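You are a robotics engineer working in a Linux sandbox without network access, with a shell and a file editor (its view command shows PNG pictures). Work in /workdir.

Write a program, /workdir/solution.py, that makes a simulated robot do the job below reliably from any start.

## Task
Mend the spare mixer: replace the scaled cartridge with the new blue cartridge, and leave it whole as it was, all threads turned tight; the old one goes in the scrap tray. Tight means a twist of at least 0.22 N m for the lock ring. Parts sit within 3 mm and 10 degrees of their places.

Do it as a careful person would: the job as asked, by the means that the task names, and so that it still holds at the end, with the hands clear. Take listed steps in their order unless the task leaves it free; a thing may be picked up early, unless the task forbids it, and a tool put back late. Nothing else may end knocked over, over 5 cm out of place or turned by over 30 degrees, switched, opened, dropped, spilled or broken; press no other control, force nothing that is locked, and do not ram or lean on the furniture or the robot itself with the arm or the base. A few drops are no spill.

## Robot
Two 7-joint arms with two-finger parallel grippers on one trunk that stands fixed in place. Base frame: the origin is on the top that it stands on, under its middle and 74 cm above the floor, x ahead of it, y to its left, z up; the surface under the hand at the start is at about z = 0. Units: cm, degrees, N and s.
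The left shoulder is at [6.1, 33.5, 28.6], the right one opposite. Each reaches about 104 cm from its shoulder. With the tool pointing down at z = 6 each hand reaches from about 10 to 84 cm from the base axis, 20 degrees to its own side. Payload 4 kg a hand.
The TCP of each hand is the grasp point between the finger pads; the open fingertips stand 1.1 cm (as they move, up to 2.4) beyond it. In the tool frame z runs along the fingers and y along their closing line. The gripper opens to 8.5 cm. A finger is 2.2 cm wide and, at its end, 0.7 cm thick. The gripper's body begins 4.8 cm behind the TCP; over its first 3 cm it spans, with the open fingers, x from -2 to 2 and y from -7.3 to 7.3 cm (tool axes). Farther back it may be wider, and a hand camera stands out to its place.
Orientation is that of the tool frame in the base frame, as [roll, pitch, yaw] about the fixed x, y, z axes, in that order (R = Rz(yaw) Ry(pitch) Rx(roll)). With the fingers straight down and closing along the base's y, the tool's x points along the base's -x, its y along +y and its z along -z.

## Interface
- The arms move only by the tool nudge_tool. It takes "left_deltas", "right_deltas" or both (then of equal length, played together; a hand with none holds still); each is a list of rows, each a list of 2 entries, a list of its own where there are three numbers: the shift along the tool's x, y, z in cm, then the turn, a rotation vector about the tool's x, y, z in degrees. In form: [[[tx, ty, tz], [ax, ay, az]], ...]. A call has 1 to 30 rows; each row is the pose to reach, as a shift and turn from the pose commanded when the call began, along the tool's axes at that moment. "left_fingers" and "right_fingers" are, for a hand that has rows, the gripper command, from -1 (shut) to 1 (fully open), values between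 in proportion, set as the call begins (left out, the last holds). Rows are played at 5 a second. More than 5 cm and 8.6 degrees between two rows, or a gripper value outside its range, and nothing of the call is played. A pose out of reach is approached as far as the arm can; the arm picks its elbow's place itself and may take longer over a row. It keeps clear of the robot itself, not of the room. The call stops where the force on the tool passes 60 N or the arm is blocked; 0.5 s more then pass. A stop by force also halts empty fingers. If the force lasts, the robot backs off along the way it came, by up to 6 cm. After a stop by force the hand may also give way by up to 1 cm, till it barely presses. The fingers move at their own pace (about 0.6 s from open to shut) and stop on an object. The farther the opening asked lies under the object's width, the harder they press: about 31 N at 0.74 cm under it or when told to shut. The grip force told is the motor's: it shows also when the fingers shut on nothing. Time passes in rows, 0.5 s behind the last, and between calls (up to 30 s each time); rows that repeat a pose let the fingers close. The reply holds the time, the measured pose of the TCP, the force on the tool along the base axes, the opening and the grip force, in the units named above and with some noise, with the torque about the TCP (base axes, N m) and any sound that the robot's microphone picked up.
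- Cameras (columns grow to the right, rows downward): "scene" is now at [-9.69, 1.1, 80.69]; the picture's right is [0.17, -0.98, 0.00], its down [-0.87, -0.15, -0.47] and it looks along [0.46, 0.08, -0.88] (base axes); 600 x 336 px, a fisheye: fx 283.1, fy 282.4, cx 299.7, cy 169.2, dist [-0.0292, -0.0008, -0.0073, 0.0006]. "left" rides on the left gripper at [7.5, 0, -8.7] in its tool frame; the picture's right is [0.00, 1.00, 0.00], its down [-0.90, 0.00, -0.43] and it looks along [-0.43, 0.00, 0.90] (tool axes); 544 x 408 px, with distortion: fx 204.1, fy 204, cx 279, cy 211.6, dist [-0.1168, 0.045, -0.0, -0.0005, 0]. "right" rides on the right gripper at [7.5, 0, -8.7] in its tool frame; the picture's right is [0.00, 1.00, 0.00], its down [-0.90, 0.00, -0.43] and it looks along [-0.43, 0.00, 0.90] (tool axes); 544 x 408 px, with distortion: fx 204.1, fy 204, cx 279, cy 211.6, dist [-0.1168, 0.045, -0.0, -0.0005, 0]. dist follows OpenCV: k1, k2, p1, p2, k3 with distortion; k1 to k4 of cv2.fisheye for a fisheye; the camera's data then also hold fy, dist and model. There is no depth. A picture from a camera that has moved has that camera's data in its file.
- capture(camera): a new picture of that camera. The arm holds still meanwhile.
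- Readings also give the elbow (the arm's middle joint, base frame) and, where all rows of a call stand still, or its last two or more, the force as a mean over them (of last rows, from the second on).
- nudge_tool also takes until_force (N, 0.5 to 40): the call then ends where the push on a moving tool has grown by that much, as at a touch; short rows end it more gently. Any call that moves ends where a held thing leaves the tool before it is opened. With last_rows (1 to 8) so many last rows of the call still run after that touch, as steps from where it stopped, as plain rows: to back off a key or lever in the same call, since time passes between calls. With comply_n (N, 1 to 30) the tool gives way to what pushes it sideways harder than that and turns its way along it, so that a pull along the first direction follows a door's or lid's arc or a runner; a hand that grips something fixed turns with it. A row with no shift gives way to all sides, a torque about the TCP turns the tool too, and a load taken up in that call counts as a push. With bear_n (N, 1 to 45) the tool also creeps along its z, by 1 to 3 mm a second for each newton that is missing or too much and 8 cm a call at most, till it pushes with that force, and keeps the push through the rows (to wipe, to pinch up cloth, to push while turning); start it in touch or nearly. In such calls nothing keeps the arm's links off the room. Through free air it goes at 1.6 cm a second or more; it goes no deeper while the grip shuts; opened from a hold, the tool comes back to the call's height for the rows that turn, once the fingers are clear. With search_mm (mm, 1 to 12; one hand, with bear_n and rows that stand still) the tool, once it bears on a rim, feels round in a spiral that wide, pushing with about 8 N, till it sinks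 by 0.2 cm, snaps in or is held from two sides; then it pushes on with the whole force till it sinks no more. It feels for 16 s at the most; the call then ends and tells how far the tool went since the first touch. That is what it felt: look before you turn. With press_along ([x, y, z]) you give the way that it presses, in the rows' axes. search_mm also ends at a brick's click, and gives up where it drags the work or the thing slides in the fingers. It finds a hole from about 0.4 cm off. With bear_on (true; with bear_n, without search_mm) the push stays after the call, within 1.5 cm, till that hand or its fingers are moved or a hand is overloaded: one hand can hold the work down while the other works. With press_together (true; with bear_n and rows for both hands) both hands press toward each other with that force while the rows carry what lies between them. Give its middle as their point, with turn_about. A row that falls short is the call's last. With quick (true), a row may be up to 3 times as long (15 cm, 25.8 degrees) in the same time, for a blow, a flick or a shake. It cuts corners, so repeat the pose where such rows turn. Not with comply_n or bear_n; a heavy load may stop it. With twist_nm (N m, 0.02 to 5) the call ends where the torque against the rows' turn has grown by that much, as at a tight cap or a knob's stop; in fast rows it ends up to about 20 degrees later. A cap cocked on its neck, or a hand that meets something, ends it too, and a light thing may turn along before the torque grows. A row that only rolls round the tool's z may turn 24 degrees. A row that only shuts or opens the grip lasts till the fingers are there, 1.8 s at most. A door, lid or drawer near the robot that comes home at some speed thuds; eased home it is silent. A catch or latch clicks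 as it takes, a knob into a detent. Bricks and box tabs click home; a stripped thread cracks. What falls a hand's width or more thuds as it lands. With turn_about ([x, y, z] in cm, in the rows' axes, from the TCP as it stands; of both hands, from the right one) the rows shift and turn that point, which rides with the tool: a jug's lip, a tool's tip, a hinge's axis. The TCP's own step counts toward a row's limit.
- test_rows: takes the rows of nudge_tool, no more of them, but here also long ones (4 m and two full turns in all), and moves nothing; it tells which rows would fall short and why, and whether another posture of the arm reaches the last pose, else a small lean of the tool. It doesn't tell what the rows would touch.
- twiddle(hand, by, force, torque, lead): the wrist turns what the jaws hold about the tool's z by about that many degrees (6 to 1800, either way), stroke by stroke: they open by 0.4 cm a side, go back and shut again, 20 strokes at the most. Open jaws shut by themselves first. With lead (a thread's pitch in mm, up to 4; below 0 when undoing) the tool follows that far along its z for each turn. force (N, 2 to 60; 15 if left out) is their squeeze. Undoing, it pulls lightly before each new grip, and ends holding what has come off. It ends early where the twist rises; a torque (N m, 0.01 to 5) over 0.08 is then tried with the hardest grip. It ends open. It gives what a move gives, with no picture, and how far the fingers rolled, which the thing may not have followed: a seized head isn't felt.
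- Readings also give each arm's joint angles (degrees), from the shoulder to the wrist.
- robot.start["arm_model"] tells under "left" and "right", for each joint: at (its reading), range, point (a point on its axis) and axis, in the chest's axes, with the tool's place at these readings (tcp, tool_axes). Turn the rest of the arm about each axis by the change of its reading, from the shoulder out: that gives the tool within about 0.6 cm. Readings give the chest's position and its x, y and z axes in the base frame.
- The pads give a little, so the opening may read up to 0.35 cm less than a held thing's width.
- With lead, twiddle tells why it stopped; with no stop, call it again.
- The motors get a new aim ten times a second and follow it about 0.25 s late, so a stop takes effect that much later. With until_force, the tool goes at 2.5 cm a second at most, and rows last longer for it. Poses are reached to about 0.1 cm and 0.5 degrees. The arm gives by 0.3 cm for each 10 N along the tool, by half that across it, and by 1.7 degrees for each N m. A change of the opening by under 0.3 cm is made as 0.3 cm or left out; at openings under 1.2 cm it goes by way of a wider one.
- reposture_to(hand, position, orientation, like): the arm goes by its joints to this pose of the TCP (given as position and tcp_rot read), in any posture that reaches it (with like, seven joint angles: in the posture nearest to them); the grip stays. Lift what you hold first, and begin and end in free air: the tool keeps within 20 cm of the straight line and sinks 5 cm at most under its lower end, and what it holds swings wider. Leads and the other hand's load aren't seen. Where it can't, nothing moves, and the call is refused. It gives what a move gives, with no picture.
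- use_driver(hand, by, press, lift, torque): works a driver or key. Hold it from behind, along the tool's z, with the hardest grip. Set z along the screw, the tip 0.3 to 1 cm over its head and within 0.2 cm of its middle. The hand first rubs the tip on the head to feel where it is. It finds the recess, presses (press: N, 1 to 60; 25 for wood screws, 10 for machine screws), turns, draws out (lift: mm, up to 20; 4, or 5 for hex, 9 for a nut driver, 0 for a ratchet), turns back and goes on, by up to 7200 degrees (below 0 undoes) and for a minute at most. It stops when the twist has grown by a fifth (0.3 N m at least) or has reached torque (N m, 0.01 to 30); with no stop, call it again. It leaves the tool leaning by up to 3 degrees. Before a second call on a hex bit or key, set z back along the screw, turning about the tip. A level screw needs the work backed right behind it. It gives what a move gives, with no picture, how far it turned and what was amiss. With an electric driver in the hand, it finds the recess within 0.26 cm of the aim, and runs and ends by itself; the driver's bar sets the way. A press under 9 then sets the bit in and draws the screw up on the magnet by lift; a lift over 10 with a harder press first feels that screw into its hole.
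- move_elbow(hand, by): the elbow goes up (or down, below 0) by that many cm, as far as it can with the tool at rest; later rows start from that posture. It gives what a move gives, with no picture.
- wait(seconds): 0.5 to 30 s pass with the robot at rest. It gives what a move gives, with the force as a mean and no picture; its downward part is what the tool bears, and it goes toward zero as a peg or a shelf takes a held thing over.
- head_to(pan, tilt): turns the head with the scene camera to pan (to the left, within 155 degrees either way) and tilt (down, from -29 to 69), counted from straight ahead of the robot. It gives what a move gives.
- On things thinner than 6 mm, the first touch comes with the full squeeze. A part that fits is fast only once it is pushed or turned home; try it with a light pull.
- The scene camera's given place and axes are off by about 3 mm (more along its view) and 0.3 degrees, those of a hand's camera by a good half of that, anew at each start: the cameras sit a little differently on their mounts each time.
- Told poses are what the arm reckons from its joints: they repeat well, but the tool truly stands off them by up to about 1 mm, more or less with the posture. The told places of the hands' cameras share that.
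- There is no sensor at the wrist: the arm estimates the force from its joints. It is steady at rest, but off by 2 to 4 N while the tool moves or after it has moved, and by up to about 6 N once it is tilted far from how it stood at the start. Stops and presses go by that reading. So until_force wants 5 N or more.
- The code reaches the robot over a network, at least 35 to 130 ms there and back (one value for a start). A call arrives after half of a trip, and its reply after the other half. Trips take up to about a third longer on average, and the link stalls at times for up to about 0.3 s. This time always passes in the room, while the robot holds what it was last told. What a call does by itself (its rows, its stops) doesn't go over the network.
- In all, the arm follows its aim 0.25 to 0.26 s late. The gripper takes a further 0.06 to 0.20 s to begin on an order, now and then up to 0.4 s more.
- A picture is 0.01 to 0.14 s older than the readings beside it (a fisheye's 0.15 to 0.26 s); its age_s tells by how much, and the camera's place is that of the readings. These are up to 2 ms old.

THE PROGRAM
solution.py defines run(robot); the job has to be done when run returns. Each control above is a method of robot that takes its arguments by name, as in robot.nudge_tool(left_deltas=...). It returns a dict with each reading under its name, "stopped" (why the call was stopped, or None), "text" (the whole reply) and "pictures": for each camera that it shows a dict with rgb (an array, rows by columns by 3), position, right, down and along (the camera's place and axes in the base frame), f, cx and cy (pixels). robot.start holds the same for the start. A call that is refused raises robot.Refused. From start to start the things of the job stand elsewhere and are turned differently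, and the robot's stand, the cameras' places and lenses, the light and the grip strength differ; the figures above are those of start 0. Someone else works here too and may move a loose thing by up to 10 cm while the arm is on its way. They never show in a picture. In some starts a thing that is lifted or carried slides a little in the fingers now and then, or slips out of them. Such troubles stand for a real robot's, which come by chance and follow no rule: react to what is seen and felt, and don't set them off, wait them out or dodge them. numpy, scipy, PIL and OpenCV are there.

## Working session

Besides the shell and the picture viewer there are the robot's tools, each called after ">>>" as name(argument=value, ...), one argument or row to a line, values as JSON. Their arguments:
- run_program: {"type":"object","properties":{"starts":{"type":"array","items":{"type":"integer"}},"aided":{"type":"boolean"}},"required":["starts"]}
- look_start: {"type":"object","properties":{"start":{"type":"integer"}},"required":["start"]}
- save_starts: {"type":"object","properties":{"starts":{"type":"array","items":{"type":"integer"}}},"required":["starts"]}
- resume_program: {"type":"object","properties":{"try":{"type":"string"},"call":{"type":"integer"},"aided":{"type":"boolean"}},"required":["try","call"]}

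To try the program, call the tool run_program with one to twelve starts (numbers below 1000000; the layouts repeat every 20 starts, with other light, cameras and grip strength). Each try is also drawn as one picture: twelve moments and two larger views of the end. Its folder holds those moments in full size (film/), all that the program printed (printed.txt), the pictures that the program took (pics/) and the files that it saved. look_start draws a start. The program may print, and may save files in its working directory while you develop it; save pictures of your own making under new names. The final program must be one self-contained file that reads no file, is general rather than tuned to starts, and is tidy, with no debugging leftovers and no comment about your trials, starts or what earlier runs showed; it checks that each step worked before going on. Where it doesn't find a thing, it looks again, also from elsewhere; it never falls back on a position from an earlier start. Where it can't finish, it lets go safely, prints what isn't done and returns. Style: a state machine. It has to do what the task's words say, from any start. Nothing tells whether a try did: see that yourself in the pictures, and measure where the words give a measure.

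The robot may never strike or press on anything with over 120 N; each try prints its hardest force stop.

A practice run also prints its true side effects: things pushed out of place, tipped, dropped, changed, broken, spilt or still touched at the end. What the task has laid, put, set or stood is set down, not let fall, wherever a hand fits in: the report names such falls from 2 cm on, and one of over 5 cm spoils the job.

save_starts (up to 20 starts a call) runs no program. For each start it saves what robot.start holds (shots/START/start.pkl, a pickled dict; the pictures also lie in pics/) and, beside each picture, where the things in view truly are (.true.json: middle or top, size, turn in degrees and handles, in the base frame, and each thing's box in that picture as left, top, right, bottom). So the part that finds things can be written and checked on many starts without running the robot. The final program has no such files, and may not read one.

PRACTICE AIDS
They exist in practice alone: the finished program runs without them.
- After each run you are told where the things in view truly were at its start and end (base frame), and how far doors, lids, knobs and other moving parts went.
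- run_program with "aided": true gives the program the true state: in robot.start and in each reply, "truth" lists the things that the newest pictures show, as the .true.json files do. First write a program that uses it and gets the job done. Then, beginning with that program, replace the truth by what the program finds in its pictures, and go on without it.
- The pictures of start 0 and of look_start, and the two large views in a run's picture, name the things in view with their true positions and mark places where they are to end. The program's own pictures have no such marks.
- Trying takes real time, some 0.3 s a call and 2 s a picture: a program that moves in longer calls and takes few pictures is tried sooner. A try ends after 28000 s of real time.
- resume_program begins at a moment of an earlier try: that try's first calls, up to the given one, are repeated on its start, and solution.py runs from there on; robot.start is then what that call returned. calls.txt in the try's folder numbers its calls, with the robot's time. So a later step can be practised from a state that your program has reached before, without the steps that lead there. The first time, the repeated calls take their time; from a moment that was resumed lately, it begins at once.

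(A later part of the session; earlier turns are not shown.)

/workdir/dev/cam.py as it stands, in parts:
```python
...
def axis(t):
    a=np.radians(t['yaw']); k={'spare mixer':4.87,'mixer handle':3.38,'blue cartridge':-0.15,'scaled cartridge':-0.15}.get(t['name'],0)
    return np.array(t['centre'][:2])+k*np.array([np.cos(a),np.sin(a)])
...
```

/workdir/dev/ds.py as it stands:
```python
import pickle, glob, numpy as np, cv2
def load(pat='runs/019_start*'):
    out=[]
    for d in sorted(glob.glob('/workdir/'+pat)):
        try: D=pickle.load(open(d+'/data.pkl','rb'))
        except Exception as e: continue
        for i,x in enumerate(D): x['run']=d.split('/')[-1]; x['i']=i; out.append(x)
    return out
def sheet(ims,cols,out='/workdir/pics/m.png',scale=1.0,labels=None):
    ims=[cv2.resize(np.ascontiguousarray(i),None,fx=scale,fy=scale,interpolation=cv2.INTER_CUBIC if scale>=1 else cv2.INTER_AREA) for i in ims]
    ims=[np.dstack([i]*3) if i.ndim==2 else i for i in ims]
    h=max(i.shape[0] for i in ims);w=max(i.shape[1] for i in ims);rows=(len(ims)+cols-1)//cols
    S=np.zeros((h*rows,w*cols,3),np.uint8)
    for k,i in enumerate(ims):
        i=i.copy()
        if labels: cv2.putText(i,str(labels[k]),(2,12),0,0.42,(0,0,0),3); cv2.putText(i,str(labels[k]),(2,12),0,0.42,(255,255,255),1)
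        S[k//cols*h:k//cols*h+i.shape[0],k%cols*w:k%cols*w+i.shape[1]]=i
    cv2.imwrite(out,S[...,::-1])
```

View /workdir/pics/m.png

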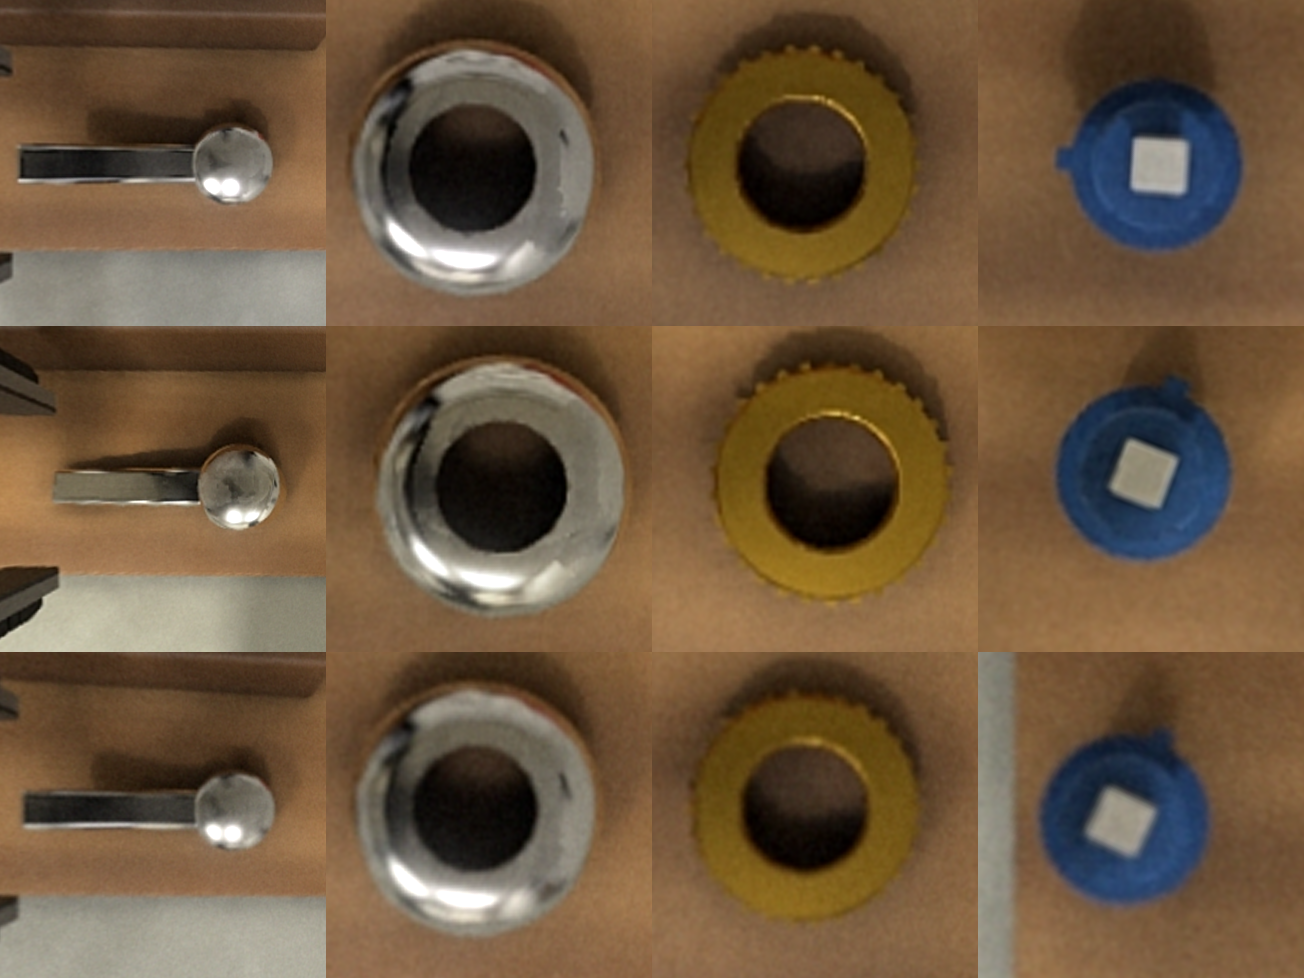

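```bash
cd /workdir/dev && cat > see.py <<'E'
import numpy as np, cv2
from scipy.ndimage import gaussian_filter1d
from scipy.spatial.transform import Rotation as Rot
def rz(a): return Rot.from_euler('z', a, degrees=True).as_matrix()
def ry(a): return Rot.from_euler('y', a, degrees=True).as_matrix()

class View:
    def __init__(s,pic,shift=(0,0,0),gain=(1,1,1)):
        s.rgb=pic['rgb']
        rgb=pic['rgb'].astype(np.float32)*np.float32(gain)
        r,g,b=cv2.split(rgb); t=r+g+b+20
        s.feat=cv2.merge([np.log(t),(r-b)/t,(g-(r+b)/2)/t])
        u,_,vt=np.linalg.svd(np.array([pic['right'],pic['down'],pic['along']],float)); s.R=u@vt
        s.p=np.array(pic['position'],float)+shift
        s.f=np.array([pic['f'],pic.get('fy',pic['f'])]); s.c=np.array([pic['cx'],pic['cy']]); s.k=np.array(pic['dist'],float); s.fish='fish' in str(pic['model'])
    def project(s,P):
        q=(np.asarray(P,float)-s.p)@s.R.T
        z=np.maximum(q[...,2:],1e-3); xy=q[...,:2]/z; r2=(xy**2).sum(-1,keepdims=True); k=s.k
        if s.fish:
            r=np.sqrt(r2)+1e-9; t=np.arctan(r); t2=t*t
            xy=xy*t*(1+t2*(k[0]+t2*(k[1]+t2*(k[2]+t2*k[3]))))/r
        else:
            x,y=xy[...,:1],xy[...,1:]
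            xy=xy*(1+r2*(k[0]+r2*(k[1]+r2*k[4])))+np.concatenate([2*k[2]*x*y+k[3]*(r2+2*x*x),k[2]*(r2+2*y*y)+2*k[3]*x*y],-1)
        return xy*s.f+s.c
    def read(s,uv,img=None):
        uv=uv.astype(np.float32); flat=uv.reshape(uv.shape[0],-1,2)
        out=cv2.remap(s.feat if img is None else img,flat[...,0],flat[...,1],cv2.INTER_LINEAR,borderMode=cv2.BORDER_REPLICATE)
        return out.reshape(uv.shape[:-1]+(-1,))

def circle(r,z,n=48,a0=0,a1=360):
    a=np.radians(np.linspace(a0,a1,n,endpoint=False)+(a1-a0)/n/2); c,s=np.cos(a),np.sin(a)
    return np.c_[r*c,r*s,0*a+z,-s,c,0*a]
def line(p,q,n):
    p,q=np.array(p,float),np.array(q,float); t=(np.arange(n)[:,None]+0.5)/n
    return np.c_[p+t*(q-p),np.tile((q-p)/np.linalg.norm(q-p),(n,1))]
def place(pose,P): return P@(rz(pose[3])@ry(pose[4])).T+pose[:3]
WEIGHT=np.array([1.0,3.5,6.0])
STEP=0.25
def fit(view,contours,pose,sigma,reach=0.7,turn=0,debug=False):
    """contours: list of (points+tangents, sense)"""
    pose=np.array(pose,float); start=pose.copy(); sigma=np.array(sigma,float)
    C=np.vstack([c for c,_ in contours]); group=np.concatenate([[k]*len(c) for k,(c,_) in enumerate(contours)])
    sense=np.array([s for _,s in contours],float)[group]; signed=np.abs(sense).sum(1)>0
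    free=np.flatnonzero(sigma); N=len(C); G=np.eye(len(contours))[group]; slack=np.zeros(len(contours))
    for it in range(4):
        uv=view.project(place(pose,C[:,:3])); t=view.project(place(pose,C[:,:3]+0.01*C[:,3:]))-uv
        t/=np.linalg.norm(t,axis=1,keepdims=True); n=np.c_[-t[:,1],t[:,0]]
        J=np.stack([((view.project(place(pose+0.01*e,C[:,:3]))-uv)*n).sum(1)/0.01 for e in np.eye(5)],1)
        span=3.0
        if it==0:
            g=np.arange(-reach,reach+1e-6,0.06); yaws=np.arange(-turn,turn+1e-6,1.0)
            cand=np.stack(np.meshgrid(g,g,[0],yaws,[0]),-1).reshape(-1,5); D=cand@J.T; span+=np.abs(D).max()
        K=int(span/STEP)+8; offs=np.arange(-K,K+1)*STEP
        F=view.read(uv[:,None,None]+offs[:,None,None]*n[:,None,None]+np.array([-1.,0,1])[:,None]*t[:,None,None]).mean(2)
        dF=gaussian_filter1d(F,0.7/STEP,axis=1,order=1)/STEP*WEIGHT
        E=np.where(signed[:,None],np.maximum((dF*sense[:,None]).sum(2),0),np.linalg.norm(dF,axis=2))
        if it==0:
            S=np.tanh(E/0.15)
            pose+=cand[S[np.arange(N),np.rint(D/STEP).astype(int)+K].mean(1).argmax()]; continue
        peak=(E[:,1:-1]>=E[:,:-2])&(E[:,1:-1]>E[:,2:])
        k=(peak*E[:,1:-1]*np.exp(-0.5*((offs[1:-1]-(G@slack)[:,None])/1.2)**2)).argmax(1)+1; i=np.arange(N)
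        a,b,c=E[i,k-1],E[i,k],E[i,k+1]
        d=offs[k]+STEP*0.5*(a-c)/np.minimum(a-2*b+c,-1e-6); w0=np.tanh(b/0.12)**2*(np.abs(d)<3)
        A=np.c_[J[:,free],G]; prior=np.r_[0.4/sigma[free],np.full(len(slack),0.4/0.25)]; x=np.r_[0*free,slack]
        for _ in range(6):
            w=w0/(1+((d-A@x)/0.5)**2)**2
            x=np.linalg.solve((A.T*w)@A+np.diag(prior**2),(A.T*w)@d+prior**2*np.r_[(start-pose)[free],0*slack])
        res=d-A@x; pose[free]+=x[:len(free)]; slack=x[len(free):]
    good=(b>0.06)&(np.abs(res)<0.6)&(np.abs(d)<2)
    if debug: return pose,good.mean(),dict(uv=uv+n*d[:,None],good=good,slack=slack,each=[good[group==g].mean() for g in range(len(contours))],model=view.project(place(pose,C[:,:3])))
    return pose,good.mean()
E
cat > t1.py <<'E'
from ds import *
from see import *
from cam import axis
import sys
D=load()
np.set_printoptions(precision=2,suppress=True,linewidth=220)
ANY=(0,0,0); WARMER=(0,1,0); COOLER=(0,-1,0); LIGHTER=(1,0,0); DARKER=(-1,0,0); BRASS_IN=(0,0.5,0.8); BRASS_OUT=(0,-0.5,-0.8)
M={'mixer1':[(circle(2.6,15.8,48,20,340),ANY),(circle(1.6,19.0,32,35,325),ANY)],
'mixer2':[(circle(2.6,15.8,48,20,340),ANY),(circle(1.3,16.7),LIGHTER)],
'mixer3':[(circle(2.3,15.8),BRASS_OUT),(circle(1.3,15.8),BRASS_IN)],
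'mixer4':[(circle(2.05,15.2),BRASS_OUT),(circle(1.8,15.2),BRASS_IN)]}
M['mixer5']=M['mixer6']=M['mixer4']
for r in sorted(set(x['run'] for x in D)):
  out=[];q=[];sl=[]
  for m in M:
    X=[x for x in D if x['run']==r and x['tag']=='nadir '+m]
    for x in X[:2]:
      v=View(x['pic']);c=np.round(axis(X[0]['known']['spare mixer'])*10)/10 if m=='mixer1' else c
      p,s,dbg=fit(v,M[m],[*c,0,90,0],[1,1,0,0,0],debug=True); out.append(p[:2]-c);q.append(s);sl.append(dbg['slack'])
  out=np.array(out)
  print(r[9:],'y180 x',out[0::2,0],'y',out[0::2,1],'| y90 x',out[1::2,0],'y',out[1::2,1])
  print('      q',np.array(q),np.array(sl)[::2].ravel())
E
python3 t1.py
```

```text
10 y180 x [0.44 0.25 0.27 0.3  0.28 0.27] y [-0.05  0.01  0.03  0.01  0.13 -0.02] | y90 x [ 0.25  0.03  0.02  0.06 -0.12  0.05] y [-0.41 -0.29 -0.27 -0.32 -0.26 -0.33]
      q [0.39 0.44 0.53 0.57 0.68 0.75 0.61 0.51 0.39 0.41 0.5  0.47] [ 0.39 -0.18  0.06  0.39 -0.02  0.04 -0.55 -0.02  0.39  0.07 -0.05  0.28]
11 y180 x [ 0.06 -0.21 -0.2  -0.16 -0.11 -0.18] y [-0.09  0.02 -0.01 -0.03  0.09 -0.15] | y90 x [ 0.13 -0.01 -0.04  0.02  0.03 -0.03] y [ 0.01  0.1   0.09  0.07  0.06 -0.07]
      q [0.42 0.26 0.51 0.51 0.69 0.74 0.5  0.54 0.36 0.4  0.48 0.49] [ 0.12 -0.06 -0.13  0.21  0.08  0.31 -0.07 -0.15  0.17  0.27  0.03  0.21]
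12 y180 x [ 0.09 -0.09 -0.07] y [-0.    0.01  0.02] | y90 x [ 0.11 -0.06 -0.08] y [-0.01  0.04  0.05]
      q [0.47 0.47 0.48 0.52 0.89 0.74] [ 0.32 -0.19  0.16 -0.1   0.42 -0.1 ]
13 y180 x [0.42 0.14 0.15 0.16 0.13 0.14] y [-0.12 -0.01 -0.03 -0.03 -0.05 -0.09] | y90 x [ 0.08 -0.16 -0.19 -0.18 -0.14 -0.19] y [-0.23 -0.1  -0.11 -0.13 -0.15 -0.16]
      q [0.39 0.42 0.59 0.61 0.78 0.71 0.58 0.57 0.57 0.44 0.48 0.48] [ 0.24 -0.04 -0.37  0.52  0.48  0.4  -0.27  0.05 -0.25 -0.65  0.03  0.63]
14 y180 x [0.36 0.09 0.12 0.11] y [-0.    0.03  0.08  0.06] | y90 x [0.26 0.07 0.04 0.08] y [-0.14 -0.02 -0.01 -0.04]
      q [0.33 0.3  0.5  0.52 0.72 0.64 0.53 0.54] [ 0.21 -0.12 -0.2   0.35 -0.03  0.38  0.   -0.13]
15 y180 x [-0.03 -0.26 -0.24 -0.22 -0.22 -0.23] y [-0.11 -0.03 -0.02 -0.06  0.   -0.03] | y90 x [ 0.05 -0.1  -0.15 -0.08 -0.09 -0.07] y [0.05 0.24 0.2  0.18 0.24 0.18]
      q [0.4  0.31 0.57 0.54 0.77 0.62 0.51 0.5  0.3  0.34 0.48 0.47] [ 0.3  -0.14 -0.19  0.25  0.03  0.26 -0.11 -0.12  0.01 -0.03  0.03  0.4 ]
16 y180 x [-0.09 -0.28 -0.24 -0.36 -0.22 -0.26] y [0.19 0.21 0.22 0.16 0.28 0.14] | y90 x [0.37 0.17 0.19 0.06 0.05 0.15] y [0.21 0.26 0.24 0.22 0.21 0.18]
      q [0.54 0.4  0.69 0.52 0.78 0.71 0.35 0.45 0.35 0.32 0.48 0.5 ] [ 0.42 -0.33  0.76 -0.26 -0.23 -0.14  0.22 -0.06  0.05 -0.24  0.19 -0.26]
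17 y180 x [ 0.22 -0.06 -0.03 -0.02 -0.01 -0.03] y [-0.08  0.    0.01  0.01  0.01 -0.04] | y90 x [0.25 0.04 0.04 0.09 0.06 0.05] y [-0.08 -0.01 -0.01  0.   -0.   -0.05]
      q [0.36 0.4  0.59 0.58 0.74 0.74 0.5  0.55 0.57 0.52 0.47 0.49] [ 0.15 -0.02 -0.25  0.47 -0.01  0.34 -0.21 -0.03 -0.23 -0.79  0.04  0.54]
18 y180 x [ 0.02 -0.17 -0.18 -0.03 -0.12 -0.13] y [0.12 0.15 0.14 0.24 0.26 0.13] | y90 x [ 0.13 -0.01 -0.05  0.01 -0.    0.01] y [-0.04  0.08  0.06  0.04  0.21  0.04]
      q [0.5  0.49 0.54 0.51 0.79 0.73 0.26 0.48 0.43 0.44 0.48 0.48] [ 0.33 -0.01  0.    0.12  0.29 -0.07  0.15  0.01  0.07  0.01  0.05 -0.05]
19 y180 x [-0.03 -0.23 -0.19 -0.05 -0.02 -0.18] y [0.17 0.22 0.21 0.28 0.2  0.15] | y90 x [0.32 0.16 0.17 0.02 0.15 0.19] y [0.12 0.16 0.17 0.14 0.27 0.1 ]
      q [0.5  0.5  0.52 0.52 0.85 0.71 0.31 0.42 0.36 0.42 0.48 0.5 ] [ 0.3  -0.25  0.23 -0.05  0.51 -0.16  0.28  0.08  0.03  0.18  0.06 -0.16]
8 y180 x [ 0.13 -0.07 -0.02 -0.02  0.05 -0.01] y [-0.13 -0.1  -0.09 -0.08  0.08 -0.04] | y90 x [ 0.13 -0.02 -0.03  0.    0.03 -0.01] y [-0.16 -0.1  -0.14 -0.12  0.04 -0.06]
      q [0.47 0.47 0.51 0.5  0.77 0.73 0.47 0.44 0.44 0.35 0.48 0.49] [ 0.54 -0.14  0.08  0.11  0.38  0.06 -0.02 -0.42  0.07  0.23  0.06  0.14]
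9 y180 x [-0.26 -0.38 -0.37 -0.59 -0.41 -0.51] y [-0.03 -0.05  0.01  0.07  0.15 -0.04] | y90 x [ 0.08 -0.07 -0.09 -0.27 -0.12 -0.21] y [0.24 0.32 0.31 0.27 0.41 0.26]
      q [0.57 0.54 0.52 0.5  0.79 0.75 0.33 0.36 0.43 0.42 0.5  0.5 ] [ 0.28 -0.34  0.03 -0.05  0.38 -0.26  0.34 -0.13 -0.08 -0.07  0.22 -0.19]
```

```bash
cd /workdir/dev && python3 -c "import matplotlib; print(matplotlib.__version__)"; cat > t2.py <<'E'
from ds import *
from see import *
from cam import axis
D=load()
def polar(v,c,z,rs):
    a=np.radians(np.arange(0,360,5.))[:,None]
    return v.read(v.project(np.dstack([c[0]+rs*np.cos(a),c[1]+rs*np.sin(a),0*a+0*rs+z])))
def symc(v,c,z,r0=0.9,r1=2.9):
    rs=np.arange(r0,r1,0.04);c=np.array(c,float)
    for st in (0.12,0.04,0.013):
        g=np.arange(-4,5)*st;best=[]
        for dx in g:
            for dy in g:
                P=polar(v,c+[dx,dy],z,rs)*WEIGHT; G=np.diff(P,axis=1); best.append((np.abs(G-np.median(G,0)).clip(0,0.1).mean(),dx,dy))
        c+=min(best)[1:]
    return c
rs=np.arange(0,3.3,0.02);ims=[]
for tag,n,z in (('mixer1','spare mixer',19),('mixer2','spare mixer',16.7),('mixer3','spare mixer',15.8),('mixer4','spare mixer',15.2),('mixer5','spare mixer',15.2),('mixer6','spare mixer',15.2),('mixer handle',0,3.2),('dome cover',0,3.9),('lock ring',0,2.7),('blue cartridge',0,4.6)):
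    im=np.full((300,330,3),255,np.uint8)
    for k in range(0,34,5): cv2.line(im,(k*10,0),(k*10,300),(200,200,200))
    for k in range(0,300,50): cv2.line(im,(0,k),(330,k),(225,225,225))
    for x in [x for x in D if x['tag']=='nadir '+tag][::3][:4]:
        v=View(x['pic']);c=symc(v,axis(x['known'][n or tag]),z)
        P=np.median(polar(v,c,z,rs),0)
        for ch,col,f in ((0,(0,0,0),lambda y:300-(y-3.5)*50),(1,(255,0,0),lambda y:150-y*250),(2,(0,160,0),lambda y:100-y*500)):
            cv2.polylines(im,[np.c_[rs*100,f(P[:,ch])].astype(np.int32)],False,col)
    ims.append(im)
sheet(ims,5,labels=['m1','m2','m3','m4','m5','m6','handle','dome','ring','blue'])
E
python3 t2.py
```

```text
Traceback (most recent call last):
  File "<string>", line 1, in <module>
    import matplotlib; print(matplotlib.__version__)
    ^^^^^^^^^^^^^^^^^
ModuleNotFoundError: No module named 'matplotlib'
```

View /workdir/pics/m.png

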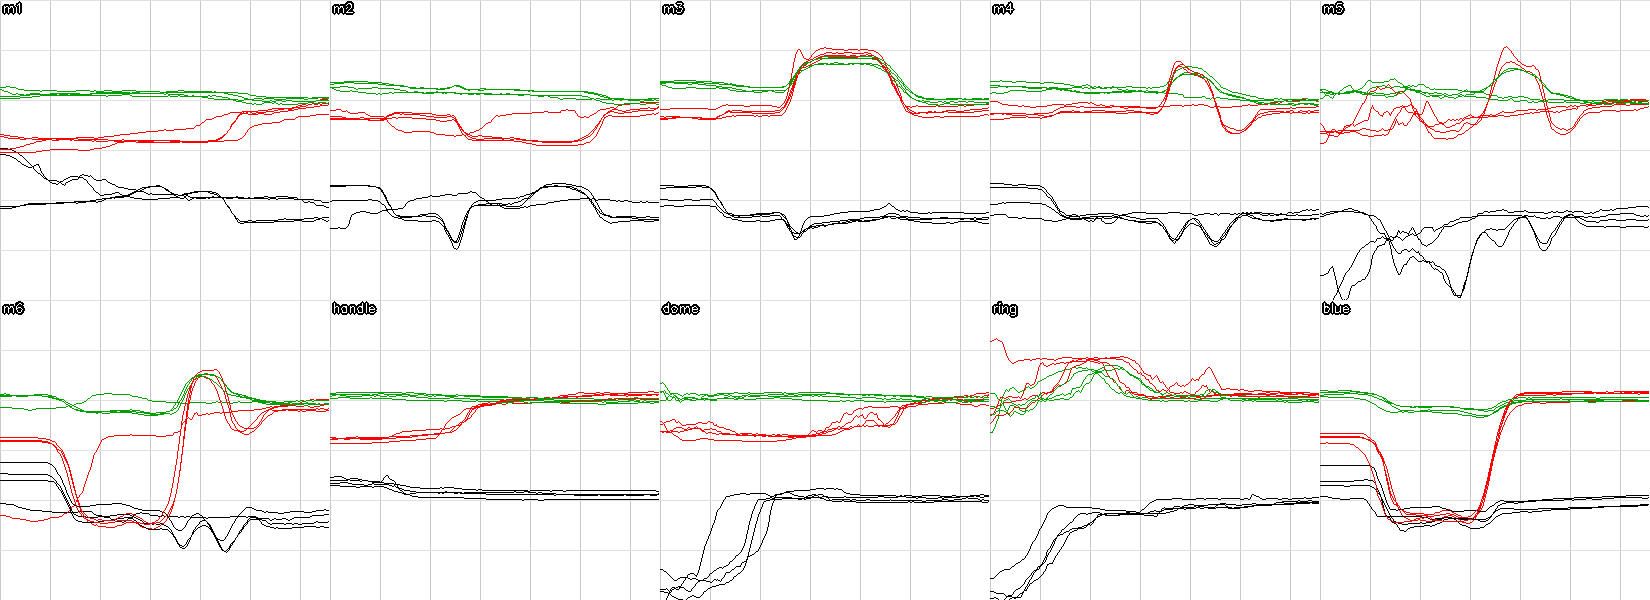

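```bash
cd /workdir/dev && sed -i 's/np.full(len(slack),0.4\/0.25)/np.full(len(slack),0.4\/0.3)/' see.py && cat > mod.py <<'E'
from see import *
ANY=(0,0,0); WARMER=(0,1,0); COOLER=(0,-1,0); LIGHTER=(1,0,0); DARKER=(-1,0,0); BRASS_IN=(0,0.5,0.8); BRASS_OUT=(0,-0.5,-0.8); CHROME_OUT=(-0.4,0.9,0)
M={'mixer1':[(circle(2.75,15.95,60,25,335),CHROME_OUT)],
'mixer2':[(circle(2.75,15.95,60,25,335),CHROME_OUT),(circle(1.33,16.7),LIGHTER)],
'mixer3':[(circle(2.35,15.8),BRASS_OUT),(circle(1.32,15.8),BRASS_IN)],
'mixer4':[(circle(2.25,15.2),BRASS_OUT),(circle(1.77,15.2),BRASS_IN)]}
M['mixer5']=M['mixer6']=M['mixer4']
def square(h,z,n=6):
    c=[(h,-h),(h,h),(-h,h),(-h,-h)]
    return np.vstack([line((*np.array(c[k])*0.85+np.array(c[(k+1)%4])*0.15,z),(*np.array(c[k])*0.15+np.array(c[(k+1)%4])*0.85,z),n) for k in range(4)])
P={'lock ring':[(circle(2.35,1.7),BRASS_OUT),(circle(1.3,1.7),ANY)],
'dome cover':[(circle(2.6,2.2),WARMER),(circle(1.3,2.9),ANY)],
'mixer handle':[(circle(1.62,2.1,40,35,325),WARMER),(np.vstack([line((2.2,-0.75,2.3),(8.2,-0.75,2.9),16),line((8.2,0.75,2.9),(2.2,0.75,2.3),16)]),WARMER),(line((8.5,-0.5,2.95),(8.5,0.5,2.95),6),WARMER)],
'blue cartridge':[(circle(1.75,3.6,60,20,340),WARMER),(square(0.45,6.8),ANY)]}
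def calib(D,r):
    X=[x for x in D if x['run']==r and x['tag']=='nadir mixer3'][:2]
    from cam import axis
    c=axis(X[0]['known']['spare mixer']); A=[];b=[]
    for x in X:
        p,_=fit(View(x['pic']),M['mixer3'],[*c,0,90,0],[1,1,0,0,0]); R=tool(x)
        A.append(np.c_[np.eye(2),-R[:2,:2]]); b.append(p[:2])
    s=np.linalg.solve(np.vstack(A),np.concatenate(b)); return s[:2],np.r_[s[2:],0]
def tool(x): return Rot.from_euler('xyz',x['last']['left_tcp_rot'],degrees=True).as_matrix()
E
cat > t1.py <<'E'
from ds import *
from mod import *
from cam import axis
D=load()
np.set_printoptions(precision=2,suppress=True,linewidth=220)
runs=sorted(set(x['run'] for x in D)); CAL={r:calib(D,r) for r in runs}
for r in runs: print(r,CAL[r][0]-np.round(axis([x for x in D if x['run']==r][1]['known']['spare mixer']),1),CAL[r][1])
for m in M:
 for pre in ('nadir ',''):
  E=[];Q=[];S=[]
  for x in D:
    if x['tag']!=pre+m: continue
    c,b=CAL[x['run']]; R=tool(x); v=View(x['pic'],R@b)
    p,s,dbg=fit(v,M[m],[*c+[0.3,-0.2],0,90,0],[1,1,0,0,0],debug=True); E.append(np.r_[p[:2]-c,R[:2,:2].T@(p[:2]-c)]);Q.append(dbg['each']);S.append(dbg['slack'])
  E=np.array(E);print('%-14s'%(pre+m),len(E),'mean',E.mean(0),'sd',E.std(0),'max',np.abs(E).max(0),'q',np.mean(Q,0),np.min(Q,0),'slack',np.mean(S,0))
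for n in P:
 for pre in ('nadir ','near ','at ','grip ','lift ','hover '):
  E=[];Q=[];S=[]
  for x in D:
    t=x['known'].get(n)
    if x['tag']!=pre+n or t['tilt']>1 or (pre in('at ','grip ') and t['centre'][2]>10): continue
    c,b=CAL[x['run']]; R=tool(x); v=View(x['pic'],R@b); c=axis(t); yaw=t['yaw']+180*(n=='mixer handle')
    p,s,dbg=fit(v,P[n],[*c+[0.3,-0.2],t['foot_top_z'][0],yaw,0],[1,1,0,10*(n in('mixer handle','blue cartridge')),0],debug=True); E.append(np.r_[R[:2,:2].T@(p[:2]-c),p[3]-yaw]);Q.append(dbg['each']);S.append(dbg['slack'])
  E=np.array(E);print('%-22s'%(pre+n),len(E),'mean',E.mean(0),'sd',E.std(0),'max',np.abs(E).max(0),'q',np.mean(Q,0),np.min(Q,0),'slack',np.mean(S,0))
E
python3 t1.py
```

```text
019_start10 [ 0.02 -0.  ] [-0.27  0.02  0.  ]
019_start11 [-0.06 -0.04] [0.13 0.02 0.  ]
019_start12 [-0.07  0.04] [ 0.01 -0.02  0.  ]
019_start13 [-0.05  0.1 ] [-0.21 -0.13  0.  ]
019_start14 [0.05 0.06] [-0.07  0.    0.  ]
019_start15 [-0.08  0.04] [ 0.15 -0.06  0.  ]
019_start16 [-0.01  0.01] [0.23 0.21 0.  ]
019_start17 [ 0.01 -0.04] [0.03 0.05 0.  ]
019_start18 [-0.14  0.03] [0.03 0.11 0.  ]
019_start19 [-0.03 -0.  ] [0.16 0.21 0.  ]
019_start8 [-0.04 -0.11] [-0.02  0.02  0.  ]
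019_start9 [-0.08  0.02] [ 0.3  -0.01  0.  ]
nadir mixer1   24 mean [ 0.04  0.01  0.01 -0.02] sd [0.03 0.02 0.03 0.03] max [0.12 0.05 0.06 0.12] q [0.87] [0.77] slack [0.13]
mixer1         36 mean [ 0.03  0.03 -0.01 -0.04] sd [0.06 0.08 0.09 0.05] max [0.15 0.19 0.19 0.15] q [0.63] [0.43] slack [0.19]
nadir mixer2   24 mean [ 0.    0.01 -0.02 -0.01] sd [0.03 0.02 0.02 0.03] max [0.05 0.06 0.05 0.06] q [0.81 0.97] [0.53 0.88] slack [ 0.12 -0.22]
mixer2         36 mean [ 0.02 -0.    0.   -0.  ] sd [0.06 0.08 0.1  0.03] max [0.23 0.21 0.23 0.05] q [0.64 0.72] [0.25 0.52] slack [ 0.23 -0.32]
nadir mixer3   24 mean [ 0. -0.  0.  0.] sd [0. 0. 0. 0.] max [0. 0. 0. 0.] q [0.58 0.96] [0.38 0.83] slack [ 0.02 -0.16]
mixer3         48 mean [-0.03 -0.   -0.06 -0.02] sd [0.11 0.1  0.14 0.05] max [0.31 0.28 0.31 0.14] q [0.44 0.44] [0.23 0.1 ] slack [-0.18 -0.16]
nadir mixer4   22 mean [ 0.01 -0.01  0.01 -0.  ] sd [0.04 0.01 0.03 0.03] max [0.1  0.04 0.1  0.06] q [0.78 0.92] [0.67 0.77] slack [-0.13  0.07]
mixer4         33 mean [-0.   -0.06  0.05 -0.01] sd [0.07 0.18 0.19 0.05] max [0.15 0.56 0.56 0.15] q [0.16 0.65] [0.   0.15] slack [-0.07 -0.26]
nadir mixer5   20 mean [-0.   -0.01 -0.    0.01] sd [0.04 0.03 0.04 0.04] max [0.09 0.07 0.09 0.07] q [0.76 0.73] [0.62 0.44] slack [-0.46 -0.63]
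mixer5         30 mean [ 0.01 -0.03  0.27 -0.04] sd [0.19 0.31 0.2  0.14] max [0.57 0.68 0.68 0.34] q [0.31 0.29] [0.08 0.1 ] slack [-0.07 -0.09]
nadir mixer6   20 mean [-0.   -0.04  0.01  0.02] sd [0.05 0.05 0.05 0.05] max [0.13 0.15 0.15 0.13] q [0.73 0.94] [0.48 0.75] slack [-0.04  0.55]
mixer6         30 mean [-0.01 -0.04  0.    0.01] sd [0.07 0.09 0.11 0.05] max [0.18 0.21 0.21 0.15] q [0.14 0.77] [0.02 0.67] slack [-0.11  0.24]
nadir lock ring        10 mean [ 0.02 -0.01  0.  ] sd [0.04 0.06 0.  ] max [0.1  0.13 0.  ] q [0.66 0.85] [0.33 0.48] slack [ 0.13 -0.18]
near lock ring         10 mean [0.06 0.03 0.  ] sd [0.15 0.06 0.  ] max [0.39 0.1  0.  ] q [0.56 0.76] [0.48 0.42] slack [-0.14 -0.34]
at lock ring           10 mean [0.02 0.06 0.  ] sd [0.18 0.07 0.  ] max [0.31 0.13 0.  ] q [0.32 0.73] [0.08 0.46] slack [-0.26  0.06]
grip lock ring         10 mean [0.01 0.07 0.  ] sd [0.18 0.03 0.  ] max [0.29 0.14 0.  ] q [0.38 0.74] [0.08 0.54] slack [-0.48  0.11]
lift lock ring         21 mean [0.09 0.01 0.  ] sd [0.16 0.07 0.  ] max [0.35 0.15 0.  ] q [0.42 0.57] [0.21 0.38] slack [0.03 0.02]
hover lock ring        10 mean [ 0.1  -0.04  0.  ] sd [0.14 0.06 0.  ] max [0.45 0.14 0.  ] q [0.44 0.46] [0.08 0.23] slack [ 0.12 -0.17]
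nadir dome cover       10 mean [0.01 0.09 0.  ] sd [0.06 0.09 0.  ] max [0.12 0.21 0.  ] q [0.43 0.8 ] [0.19 0.21] slack [-0.12 -0.2 ]
near dome cover        10 mean [0.01 0.07 0.  ] sd [0.13 0.08 0.  ] max [0.26 0.18 0.  ] q [0.37 0.97] [0.19 0.81] slack [ 0.26 -0.45]
at dome cover          10 mean [-0.02  0.09  0.  ] sd [0.18 0.08 0.  ] max [0.35 0.22 0.  ] q [0.23 0.92] [0.08 0.27] slack [ 0.12 -0.12]
grip dome cover        10 mean [-0.04  0.07  0.  ] sd [0.18 0.06 0.  ] max [0.36 0.18 0.  ] q [0.18 0.93] [0.04 0.35] slack [ 0.08 -0.14]
lift dome cover        23 mean [0.13 0.02 0.  ] sd [0.24 0.1  0.  ] max [0.89 0.27 0.  ] q [0.1  0.64] [0.   0.25] slack [ 0.11 -0.09]
hover dome cover       10 mean [0.22 0.01 0.  ] sd [0.25 0.07 0.  ] max [0.84 0.14 0.  ] q [0.08 0.55] [0.   0.29] slack [ 0.1  -0.24]
nadir mixer handle     9 mean [ 0.1   0.08 -0.21] sd [0.07 0.05 0.3 ] max [0.19 0.19 0.78] q [0.63 0.68 0.37] [0.57 0.47 0.  ] slack [ 0.01 -0.07 -0.03]
near mixer handle      9 mean [0.22 0.03 0.27] sd [0.12 0.06 0.32] max [0.37 0.14 0.74] q [0.66 0.79 0.37] [0.4  0.56 0.  ] slack [ 0.35  0.1  -0.03]
at mixer handle        9 mean [ 0.25  0.07 -0.01] sd [0.15 0.06 0.29] max [0.47 0.2  0.42] q [0.58 0.76 0.09] [0.42 0.62 0.  ] slack [ 0.18 -0.06 -0.01]
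grip mixer handle      9 mean [ 0.25  0.06 -0.  ] sd [0.14 0.05 0.35] max [0.48 0.17 0.53] q [0.42 0.78 0.15] [0.28 0.66 0.  ] slack [ 0.14  0.03 -0.  ]
lift mixer handle      21 mean [ 0.22  0.05 -0.03] sd [0.14 0.05 0.73] max [0.45 0.14 1.96] q [0.36 0.41 0.02] [0.23 0.03 0.  ] slack [ 0.1   0.21 -0.  ]
hover mixer handle     9 mean [ 0.23  0.07 -0.19] sd [0.13 0.04 0.72] max [0.39 0.13 1.74] q [0.36 0.18 0.04] [0.28 0.09 0.  ] slack [ 0.14  0.12 -0.  ]
nadir blue cartridge   12 mean [ 0.   -0.01 -0.43] sd [0.09 0.06 1.5 ] max [0.18 0.1  5.19] q [0.99 0.86] [0.95 0.46] slack [-0.56  0.4 ]
near blue cartridge    12 mean [ 0.04 -0.01 -0.23] sd [0.14 0.06 0.55] max [0.25 0.09 1.2 ] q [0.78 0.9 ] [0.63 0.67] slack [-0.39  0.08]
at blue cartridge      12 mean [ 0.    0.01 -0.19] sd [0.17 0.06 1.44] max [0.3  0.12 3.5 ] q [0.54 0.78] [0.4 0.5] slack [-0.38 -0.2 ]
grip blue cartridge    12 mean [ 0.03  0.03 -1.09] sd [0.18 0.05 1.19] max [0.28 0.09 3.07] q [0.5  0.72] [0.32 0.5 ] slack [-0.29 -0.1 ]
lift blue cartridge    11 mean [ 0.02 -0.02 -0.66] sd [0.17 0.06 1.99] max [0.28 0.13 3.64] q [0.5  0.66] [0.33 0.42] slack [-0.4  -0.01]
hover blue cartridge   10 mean [0.05 0.04 0.44] sd [0.15 0.09 2.36] max [0.31 0.17 5.44] q [0.49 0.7 ] [0.23 0.5 ] slack [-0.21 -0.48]
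```

```bash
cd /workdir/dev && cat >> mod.py <<'E'
def calib3(D,r):
    from scipy.optimize import least_squares
    c,b=calib(D,r)
    X=[x for x in D if x['run']==r and x['tag'] in('nadir mixer3','mixer3')]
    for it in range(2):
        A=[];y=[]
        for x in X:
            R=tool(x);v=View(x['pic'],R@b);p,_=fit(v,M['mixer3'],[*c,0,90,0],[1,1,0,0,0]); ray=np.r_[p[:2],15.8]-v.p
            Pj=np.c_[np.eye(2),-ray[:2]/ray[2]]
            A.append(np.c_[np.eye(2),-Pj@R]);y.append(p[:2])
        s,res=np.linalg.lstsq(np.vstack(A),np.concatenate(y),rcond=None)[:2]; c=s[:2]; b=b+s[2:]
    return c,b,np.sqrt(res/len(y)/2)
E
cat > t1.py <<'E'
from ds import *
from mod import *
from cam import axis
D=load()
np.set_printoptions(precision=2,suppress=True,linewidth=220)
runs=sorted(set(x['run'] for x in D)); CAL={r:calib3(D,r) for r in runs}
for r in runs: print(r,CAL[r][0]-np.round(axis([x for x in D if x['run']==r][1]['known']['spare mixer']),1),CAL[r][1],CAL[r][2])
for m in M:
 for pre in ('nadir ',''):
  E=[];Q=[];S=[]
  for x in D:
    if x['tag']!=pre+m: continue
    c,b,_=CAL[x['run']]; R=tool(x); v=View(x['pic'],R@b)
    p,s,dbg=fit(v,M[m],[*c+[0.3,-0.2],0,90,0],[1,1,0,0,0],debug=True); E.append(np.r_[p[:2]-c,R[:2,:2].T@(p[:2]-c)]);Q.append(dbg['each']);S.append(dbg['slack'])
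  E=np.array(E);print('%-14s'%(pre+m),len(E),'mean',E.mean(0),'sd',E.std(0),'max',np.abs(E).max(0),'q',np.mean(Q,0),np.min(Q,0),'slack',np.mean(S,0))
for n in P:
 ref={}
 for pre in ('nadir ','near ','at ','grip '):
  E=[];Q=[];S=[]
  for x in D:
    t=x['known'].get(n)
    if x['tag']!=pre+n or t['tilt']>1 or t['centre'][2]>10: continue
    c,b,_=CAL[x['run']]; R=tool(x); v=View(x['pic'],R@b); c=axis(t); yaw=t['yaw']+180*(n=='mixer handle')
    p,s,dbg=fit(v,P[n],[*c+[0.3,-0.2],t['foot_top_z'][0],yaw,0],[1,1,0,10*(n in('mixer handle','blue cartridge')),0],debug=True)
    key=(x['run'],yaw)
    if pre=='nadir ': ref[key]=p[:2]
    else: c=ref.get(key,c)
    e=R[:2,:2].T@(p[:2]-c)
    if pre=='grip ': e[1]=(R.T@(p[:3]-x['last']['left_position']))[1]
    E.append(np.r_[e,p[3]-yaw]);Q.append(dbg['each']);S.append(dbg['slack'])
  E=np.array(E);print('%-22s'%(pre+n),len(E),'mean',E.mean(0),'sd',E.std(0),'max',np.abs(E).max(0),'q',np.mean(Q,0),np.min(Q,0),'slack',np.mean(S,0))
E
python3 t1.py
```

```text
019_start10 [-0.03 -0.04] [-0.27  0.1   0.19] [0.06]
019_start11 [-0.13 -0.07] [0.11 0.06 0.19] [0.07]
019_start12 [-0.11  0.02] [ 0.    0.   -0.06] [0.04]
019_start13 [-0.12  0.09] [-0.23 -0.1   0.43] [0.06]
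019_start14 [-0.03  0.08] [-0.12  0.05  0.28] [0.06]
019_start15 [-0.13 -0.  ] [ 0.15 -0.03  0.33] [0.06]
019_start16 [-0.09  0.04] [ 0.18  0.21 -0.09] [0.07]
019_start17 [-0.08 -0.05] [-0.01  0.07  0.33] [0.06]
019_start18 [-0.18  0.03] [0.01 0.12 0.06] [0.06]
019_start19 [-0.08  0.01] [ 0.14  0.19 -0.15] [0.05]
019_start8 [-0.1 -0.1] [-0.06  0.03  0.09] [0.05]
019_start9 [-0.14  0.  ] [ 0.28 -0.01 -0.08] [0.06]
nadir mixer1   24 mean [ 0.07  0.02  0.01 -0.04] sd [0.03 0.03 0.05 0.05] max [0.13 0.07 0.09 0.13] q [0.87] [0.78] slack [-0.08]
mixer1         36 mean [ 0.1   0.03  0.03 -0.02] sd [0.04 0.04 0.07 0.09] max [0.16 0.1  0.16 0.16] q [0.64] [0.42] slack [0.04]
nadir mixer2   24 mean [ 0.04  0.02 -0.01 -0.02] sd [0.03 0.04 0.04 0.05] max [0.09 0.1  0.09 0.1 ] q [0.85 0.96] [0.68 0.83] slack [-0.09 -0.38]
mixer2         36 mean [ 0.09 -0.    0.06  0.02] sd [0.04 0.04 0.06 0.07] max [0.2  0.09 0.2  0.12] q [0.64 0.71] [0.22 0.48] slack [ 0.08 -0.45]
nadir mixer3   24 mean [ 0.04  0.01  0.   -0.01] sd [0.02 0.03 0.04 0.04] max [0.07 0.06 0.05 0.07] q [0.59 0.96] [0.44 0.81] slack [-0.11 -0.3 ]
mixer3         48 mean [ 0.01  0.   -0.01 -0.01] sd [0.09 0.07 0.11 0.04] max [0.28 0.19 0.28 0.11] q [0.4  0.43] [0.17 0.08] slack [-0.15 -0.16]
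nadir mixer4   22 mean [ 0.05 -0.01  0.01 -0.02] sd [0.04 0.03 0.04 0.05] max [0.11 0.07 0.08 0.11] q [0.78 0.92] [0.65 0.77] slack [-0.36 -0.13]
mixer4         33 mean [ 0.07 -0.09  0.15  0.02] sd [0.06 0.19 0.17 0.07] max [0.18 0.59 0.59 0.16] q [0.18 0.6 ] [0.02 0.08] slack [-0.1  -0.37]
nadir mixer5   20 mean [ 0.04 -0.01  0.   -0.01] sd [0.04 0.04 0.04 0.06] max [0.09 0.09 0.07 0.09] q [0.72 0.72] [0.46 0.5 ] slack [-0.69 -0.8 ]
mixer5         30 mean [ 0.03 -0.07  0.37  0.01] sd [0.21 0.34 0.11 0.14] max [0.43 0.61 0.61 0.24] q [0.29 0.26] [0.06 0.06] slack [-0.01 -0.03]
nadir mixer6   20 mean [ 0.03 -0.03  0.02  0.01] sd [0.04 0.05 0.05 0.07] max [0.1  0.13 0.11 0.13] q [0.72 0.95] [0.52 0.92] slack [-0.23  0.39]
mixer6         30 mean [ 0.07 -0.03  0.06  0.03] sd [0.04 0.05 0.06 0.06] max [0.17 0.16 0.17 0.16] q [0.12 0.77] [0.02 0.67] slack [-0.12  0.08]
nadir lock ring        10 mean [-0.    0.01  0.  ] sd [0.04 0.05 0.  ] max [0.08 0.09 0.  ] q [0.66 0.84] [0.4  0.52] slack [-0.1  -0.35]
near lock ring         10 mean [0.11 0.03 0.  ] sd [0.08 0.02 0.  ] max [0.33 0.08 0.  ] q [0.59 0.73] [0.52 0.4 ] slack [-0.27 -0.44]
at lock ring           10 mean [0.11 0.07 0.  ] sd [0.06 0.04 0.  ] max [0.21 0.16 0.  ] q [0.29 0.65] [0.06 0.15] slack [-0.29  0.03]
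grip lock ring         10 mean [0.11 0.04 0.  ] sd [0.07 0.02 0.  ] max [0.23 0.07 0.  ] q [0.35 0.66] [0.08 0.15] slack [-0.51 -0.11]
nadir dome cover       10 mean [-0.01  0.12  0.  ] sd [0.05 0.09 0.  ] max [0.09 0.24 0.  ] q [0.44 0.76] [0.31 0.15] slack [-0.38 -0.33]
near dome cover        10 mean [ 0.07 -0.01  0.  ] sd [0.03 0.06 0.  ] max [0.13 0.14 0.  ] q [0.51 0.91] [0.42 0.67] slack [ 0.47 -0.55]
at dome cover          10 mean [ 0.08 -0.01  0.  ] sd [0.04 0.05 0.  ] max [0.14 0.14 0.  ] q [0.31 0.94] [0.21 0.38] slack [ 0.09 -0.47]
grip dome cover        10 mean [0.08 0.05 0.  ] sd [0.05 0.02 0.  ] max [0.17 0.08 0.  ] q [0.2 1. ] [0.17 0.98] slack [ 0.1  -0.57]
nadir mixer handle     9 mean [ 0.06  0.09 -0.1 ] sd [0.07 0.05 0.3 ] max [0.15 0.2  0.79] q [0.66 0.69 0.  ] [0.57 0.44 0.  ] slack [ 0.02 -0.13 -0.01]
near mixer handle      9 mean [ 0.17 -0.04  0.27] sd [0.04 0.02 0.23] max [0.22 0.08 0.6 ] q [0.73 0.84 0.  ] [0.57 0.72 0.  ] slack [ 0.48  0.1  -0.02]
at mixer handle        9 mean [ 0.24  0.02 -0.25] sd [0.05 0.03 0.22] max [0.31 0.06 0.43] q [0.6  0.78 0.  ] [0.45 0.66 0.  ] slack [ 0.15 -0.14 -0.  ]
grip mixer handle      9 mean [ 0.26  0.06 -0.1 ] sd [0.07 0.03 0.32] max [0.36 0.12 0.66] q [0.45 0.8  0.  ] [0.38 0.69 0.  ] slack [ 0.27 -0.14  0.  ]
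nadir blue cartridge   12 mean [-0.02  0.01  0.17] sd [0.08 0.06 0.74] max [0.17 0.1  2.09] q [0.99 0.91] [0.93 0.71] slack [-0.69  0.39]
near blue cartridge    12 mean [0.09 0.01 0.02] sd [0.06 0.05 0.68] max [0.21 0.16 1.35] q [0.78 0.93] [0.63 0.62] slack [-0.5   0.01]
at blue cartridge      12 mean [ 0.07  0.02 -0.16] sd [0.05 0.05 0.98] max [0.15 0.16 2.13] q [0.55 0.82] [0.42 0.29] slack [-0.56 -0.27]
grip blue cartridge    12 mean [ 0.11  0.04 -1.07] sd [0.04 0.03 1.47] max [0.2  0.09 3.04] q [0.51 0.71] [0.33 0.54] slack [-0.47 -0.21]
```

```bash
cd /workdir/dev && cat > t3.py <<'E'
from ds import *
from mod import *
from cam import axis
D=load()
def overlay(v,dbg,half=55,sc=3,gain=1.3):
    c=((dbg['model'].max(0)+dbg['model'].min(0))/2).astype(int)
    im=np.pad(v.rgb,((half,half),(half,half),(0,0)))[c[1]:c[1]+2*half,c[0]:c[0]+2*half]
    im=np.clip(cv2.resize(im,None,fx=sc,fy=sc,interpolation=cv2.INTER_CUBIC)*gain,0,255).astype(np.uint8)
    for q,g in zip(dbg['model'],dbg['good']): cv2.circle(im,tuple((((q-c+half+0.5)*sc-0.5)*16).astype(int)),16,(0,255,0) if g else (255,0,0),-1,shift=4)
    return im
if __name__=='__main__':
  ims=[]
  for r in ('019_start11','019_start16','019_start19'):
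    c,b,_=calib3(D,r)
    for tag,n in (('mixer3',0),('at lock ring','lock ring'),('at dome cover','dome cover'),('near mixer handle','mixer handle'),('at mixer handle','mixer handle')):
        x=[x for x in D if x['run']==r and x['tag']==tag][-1];v=View(x['pic'],tool(x)@b)
        if n: t=x['known'][n]; p,s,dbg=fit(v,P[n],[*axis(t),1,t['yaw']+180,0],[1,1,0,0,0],debug=True)
        else: p,s,dbg=fit(v,M[tag],[*c,0,90,0],[1,1,0,0,0],debug=True)
        ims.append(overlay(v,dbg,50))
  sheet(ims,5)
E
python3 t3.py
```

```text
(no output)
```

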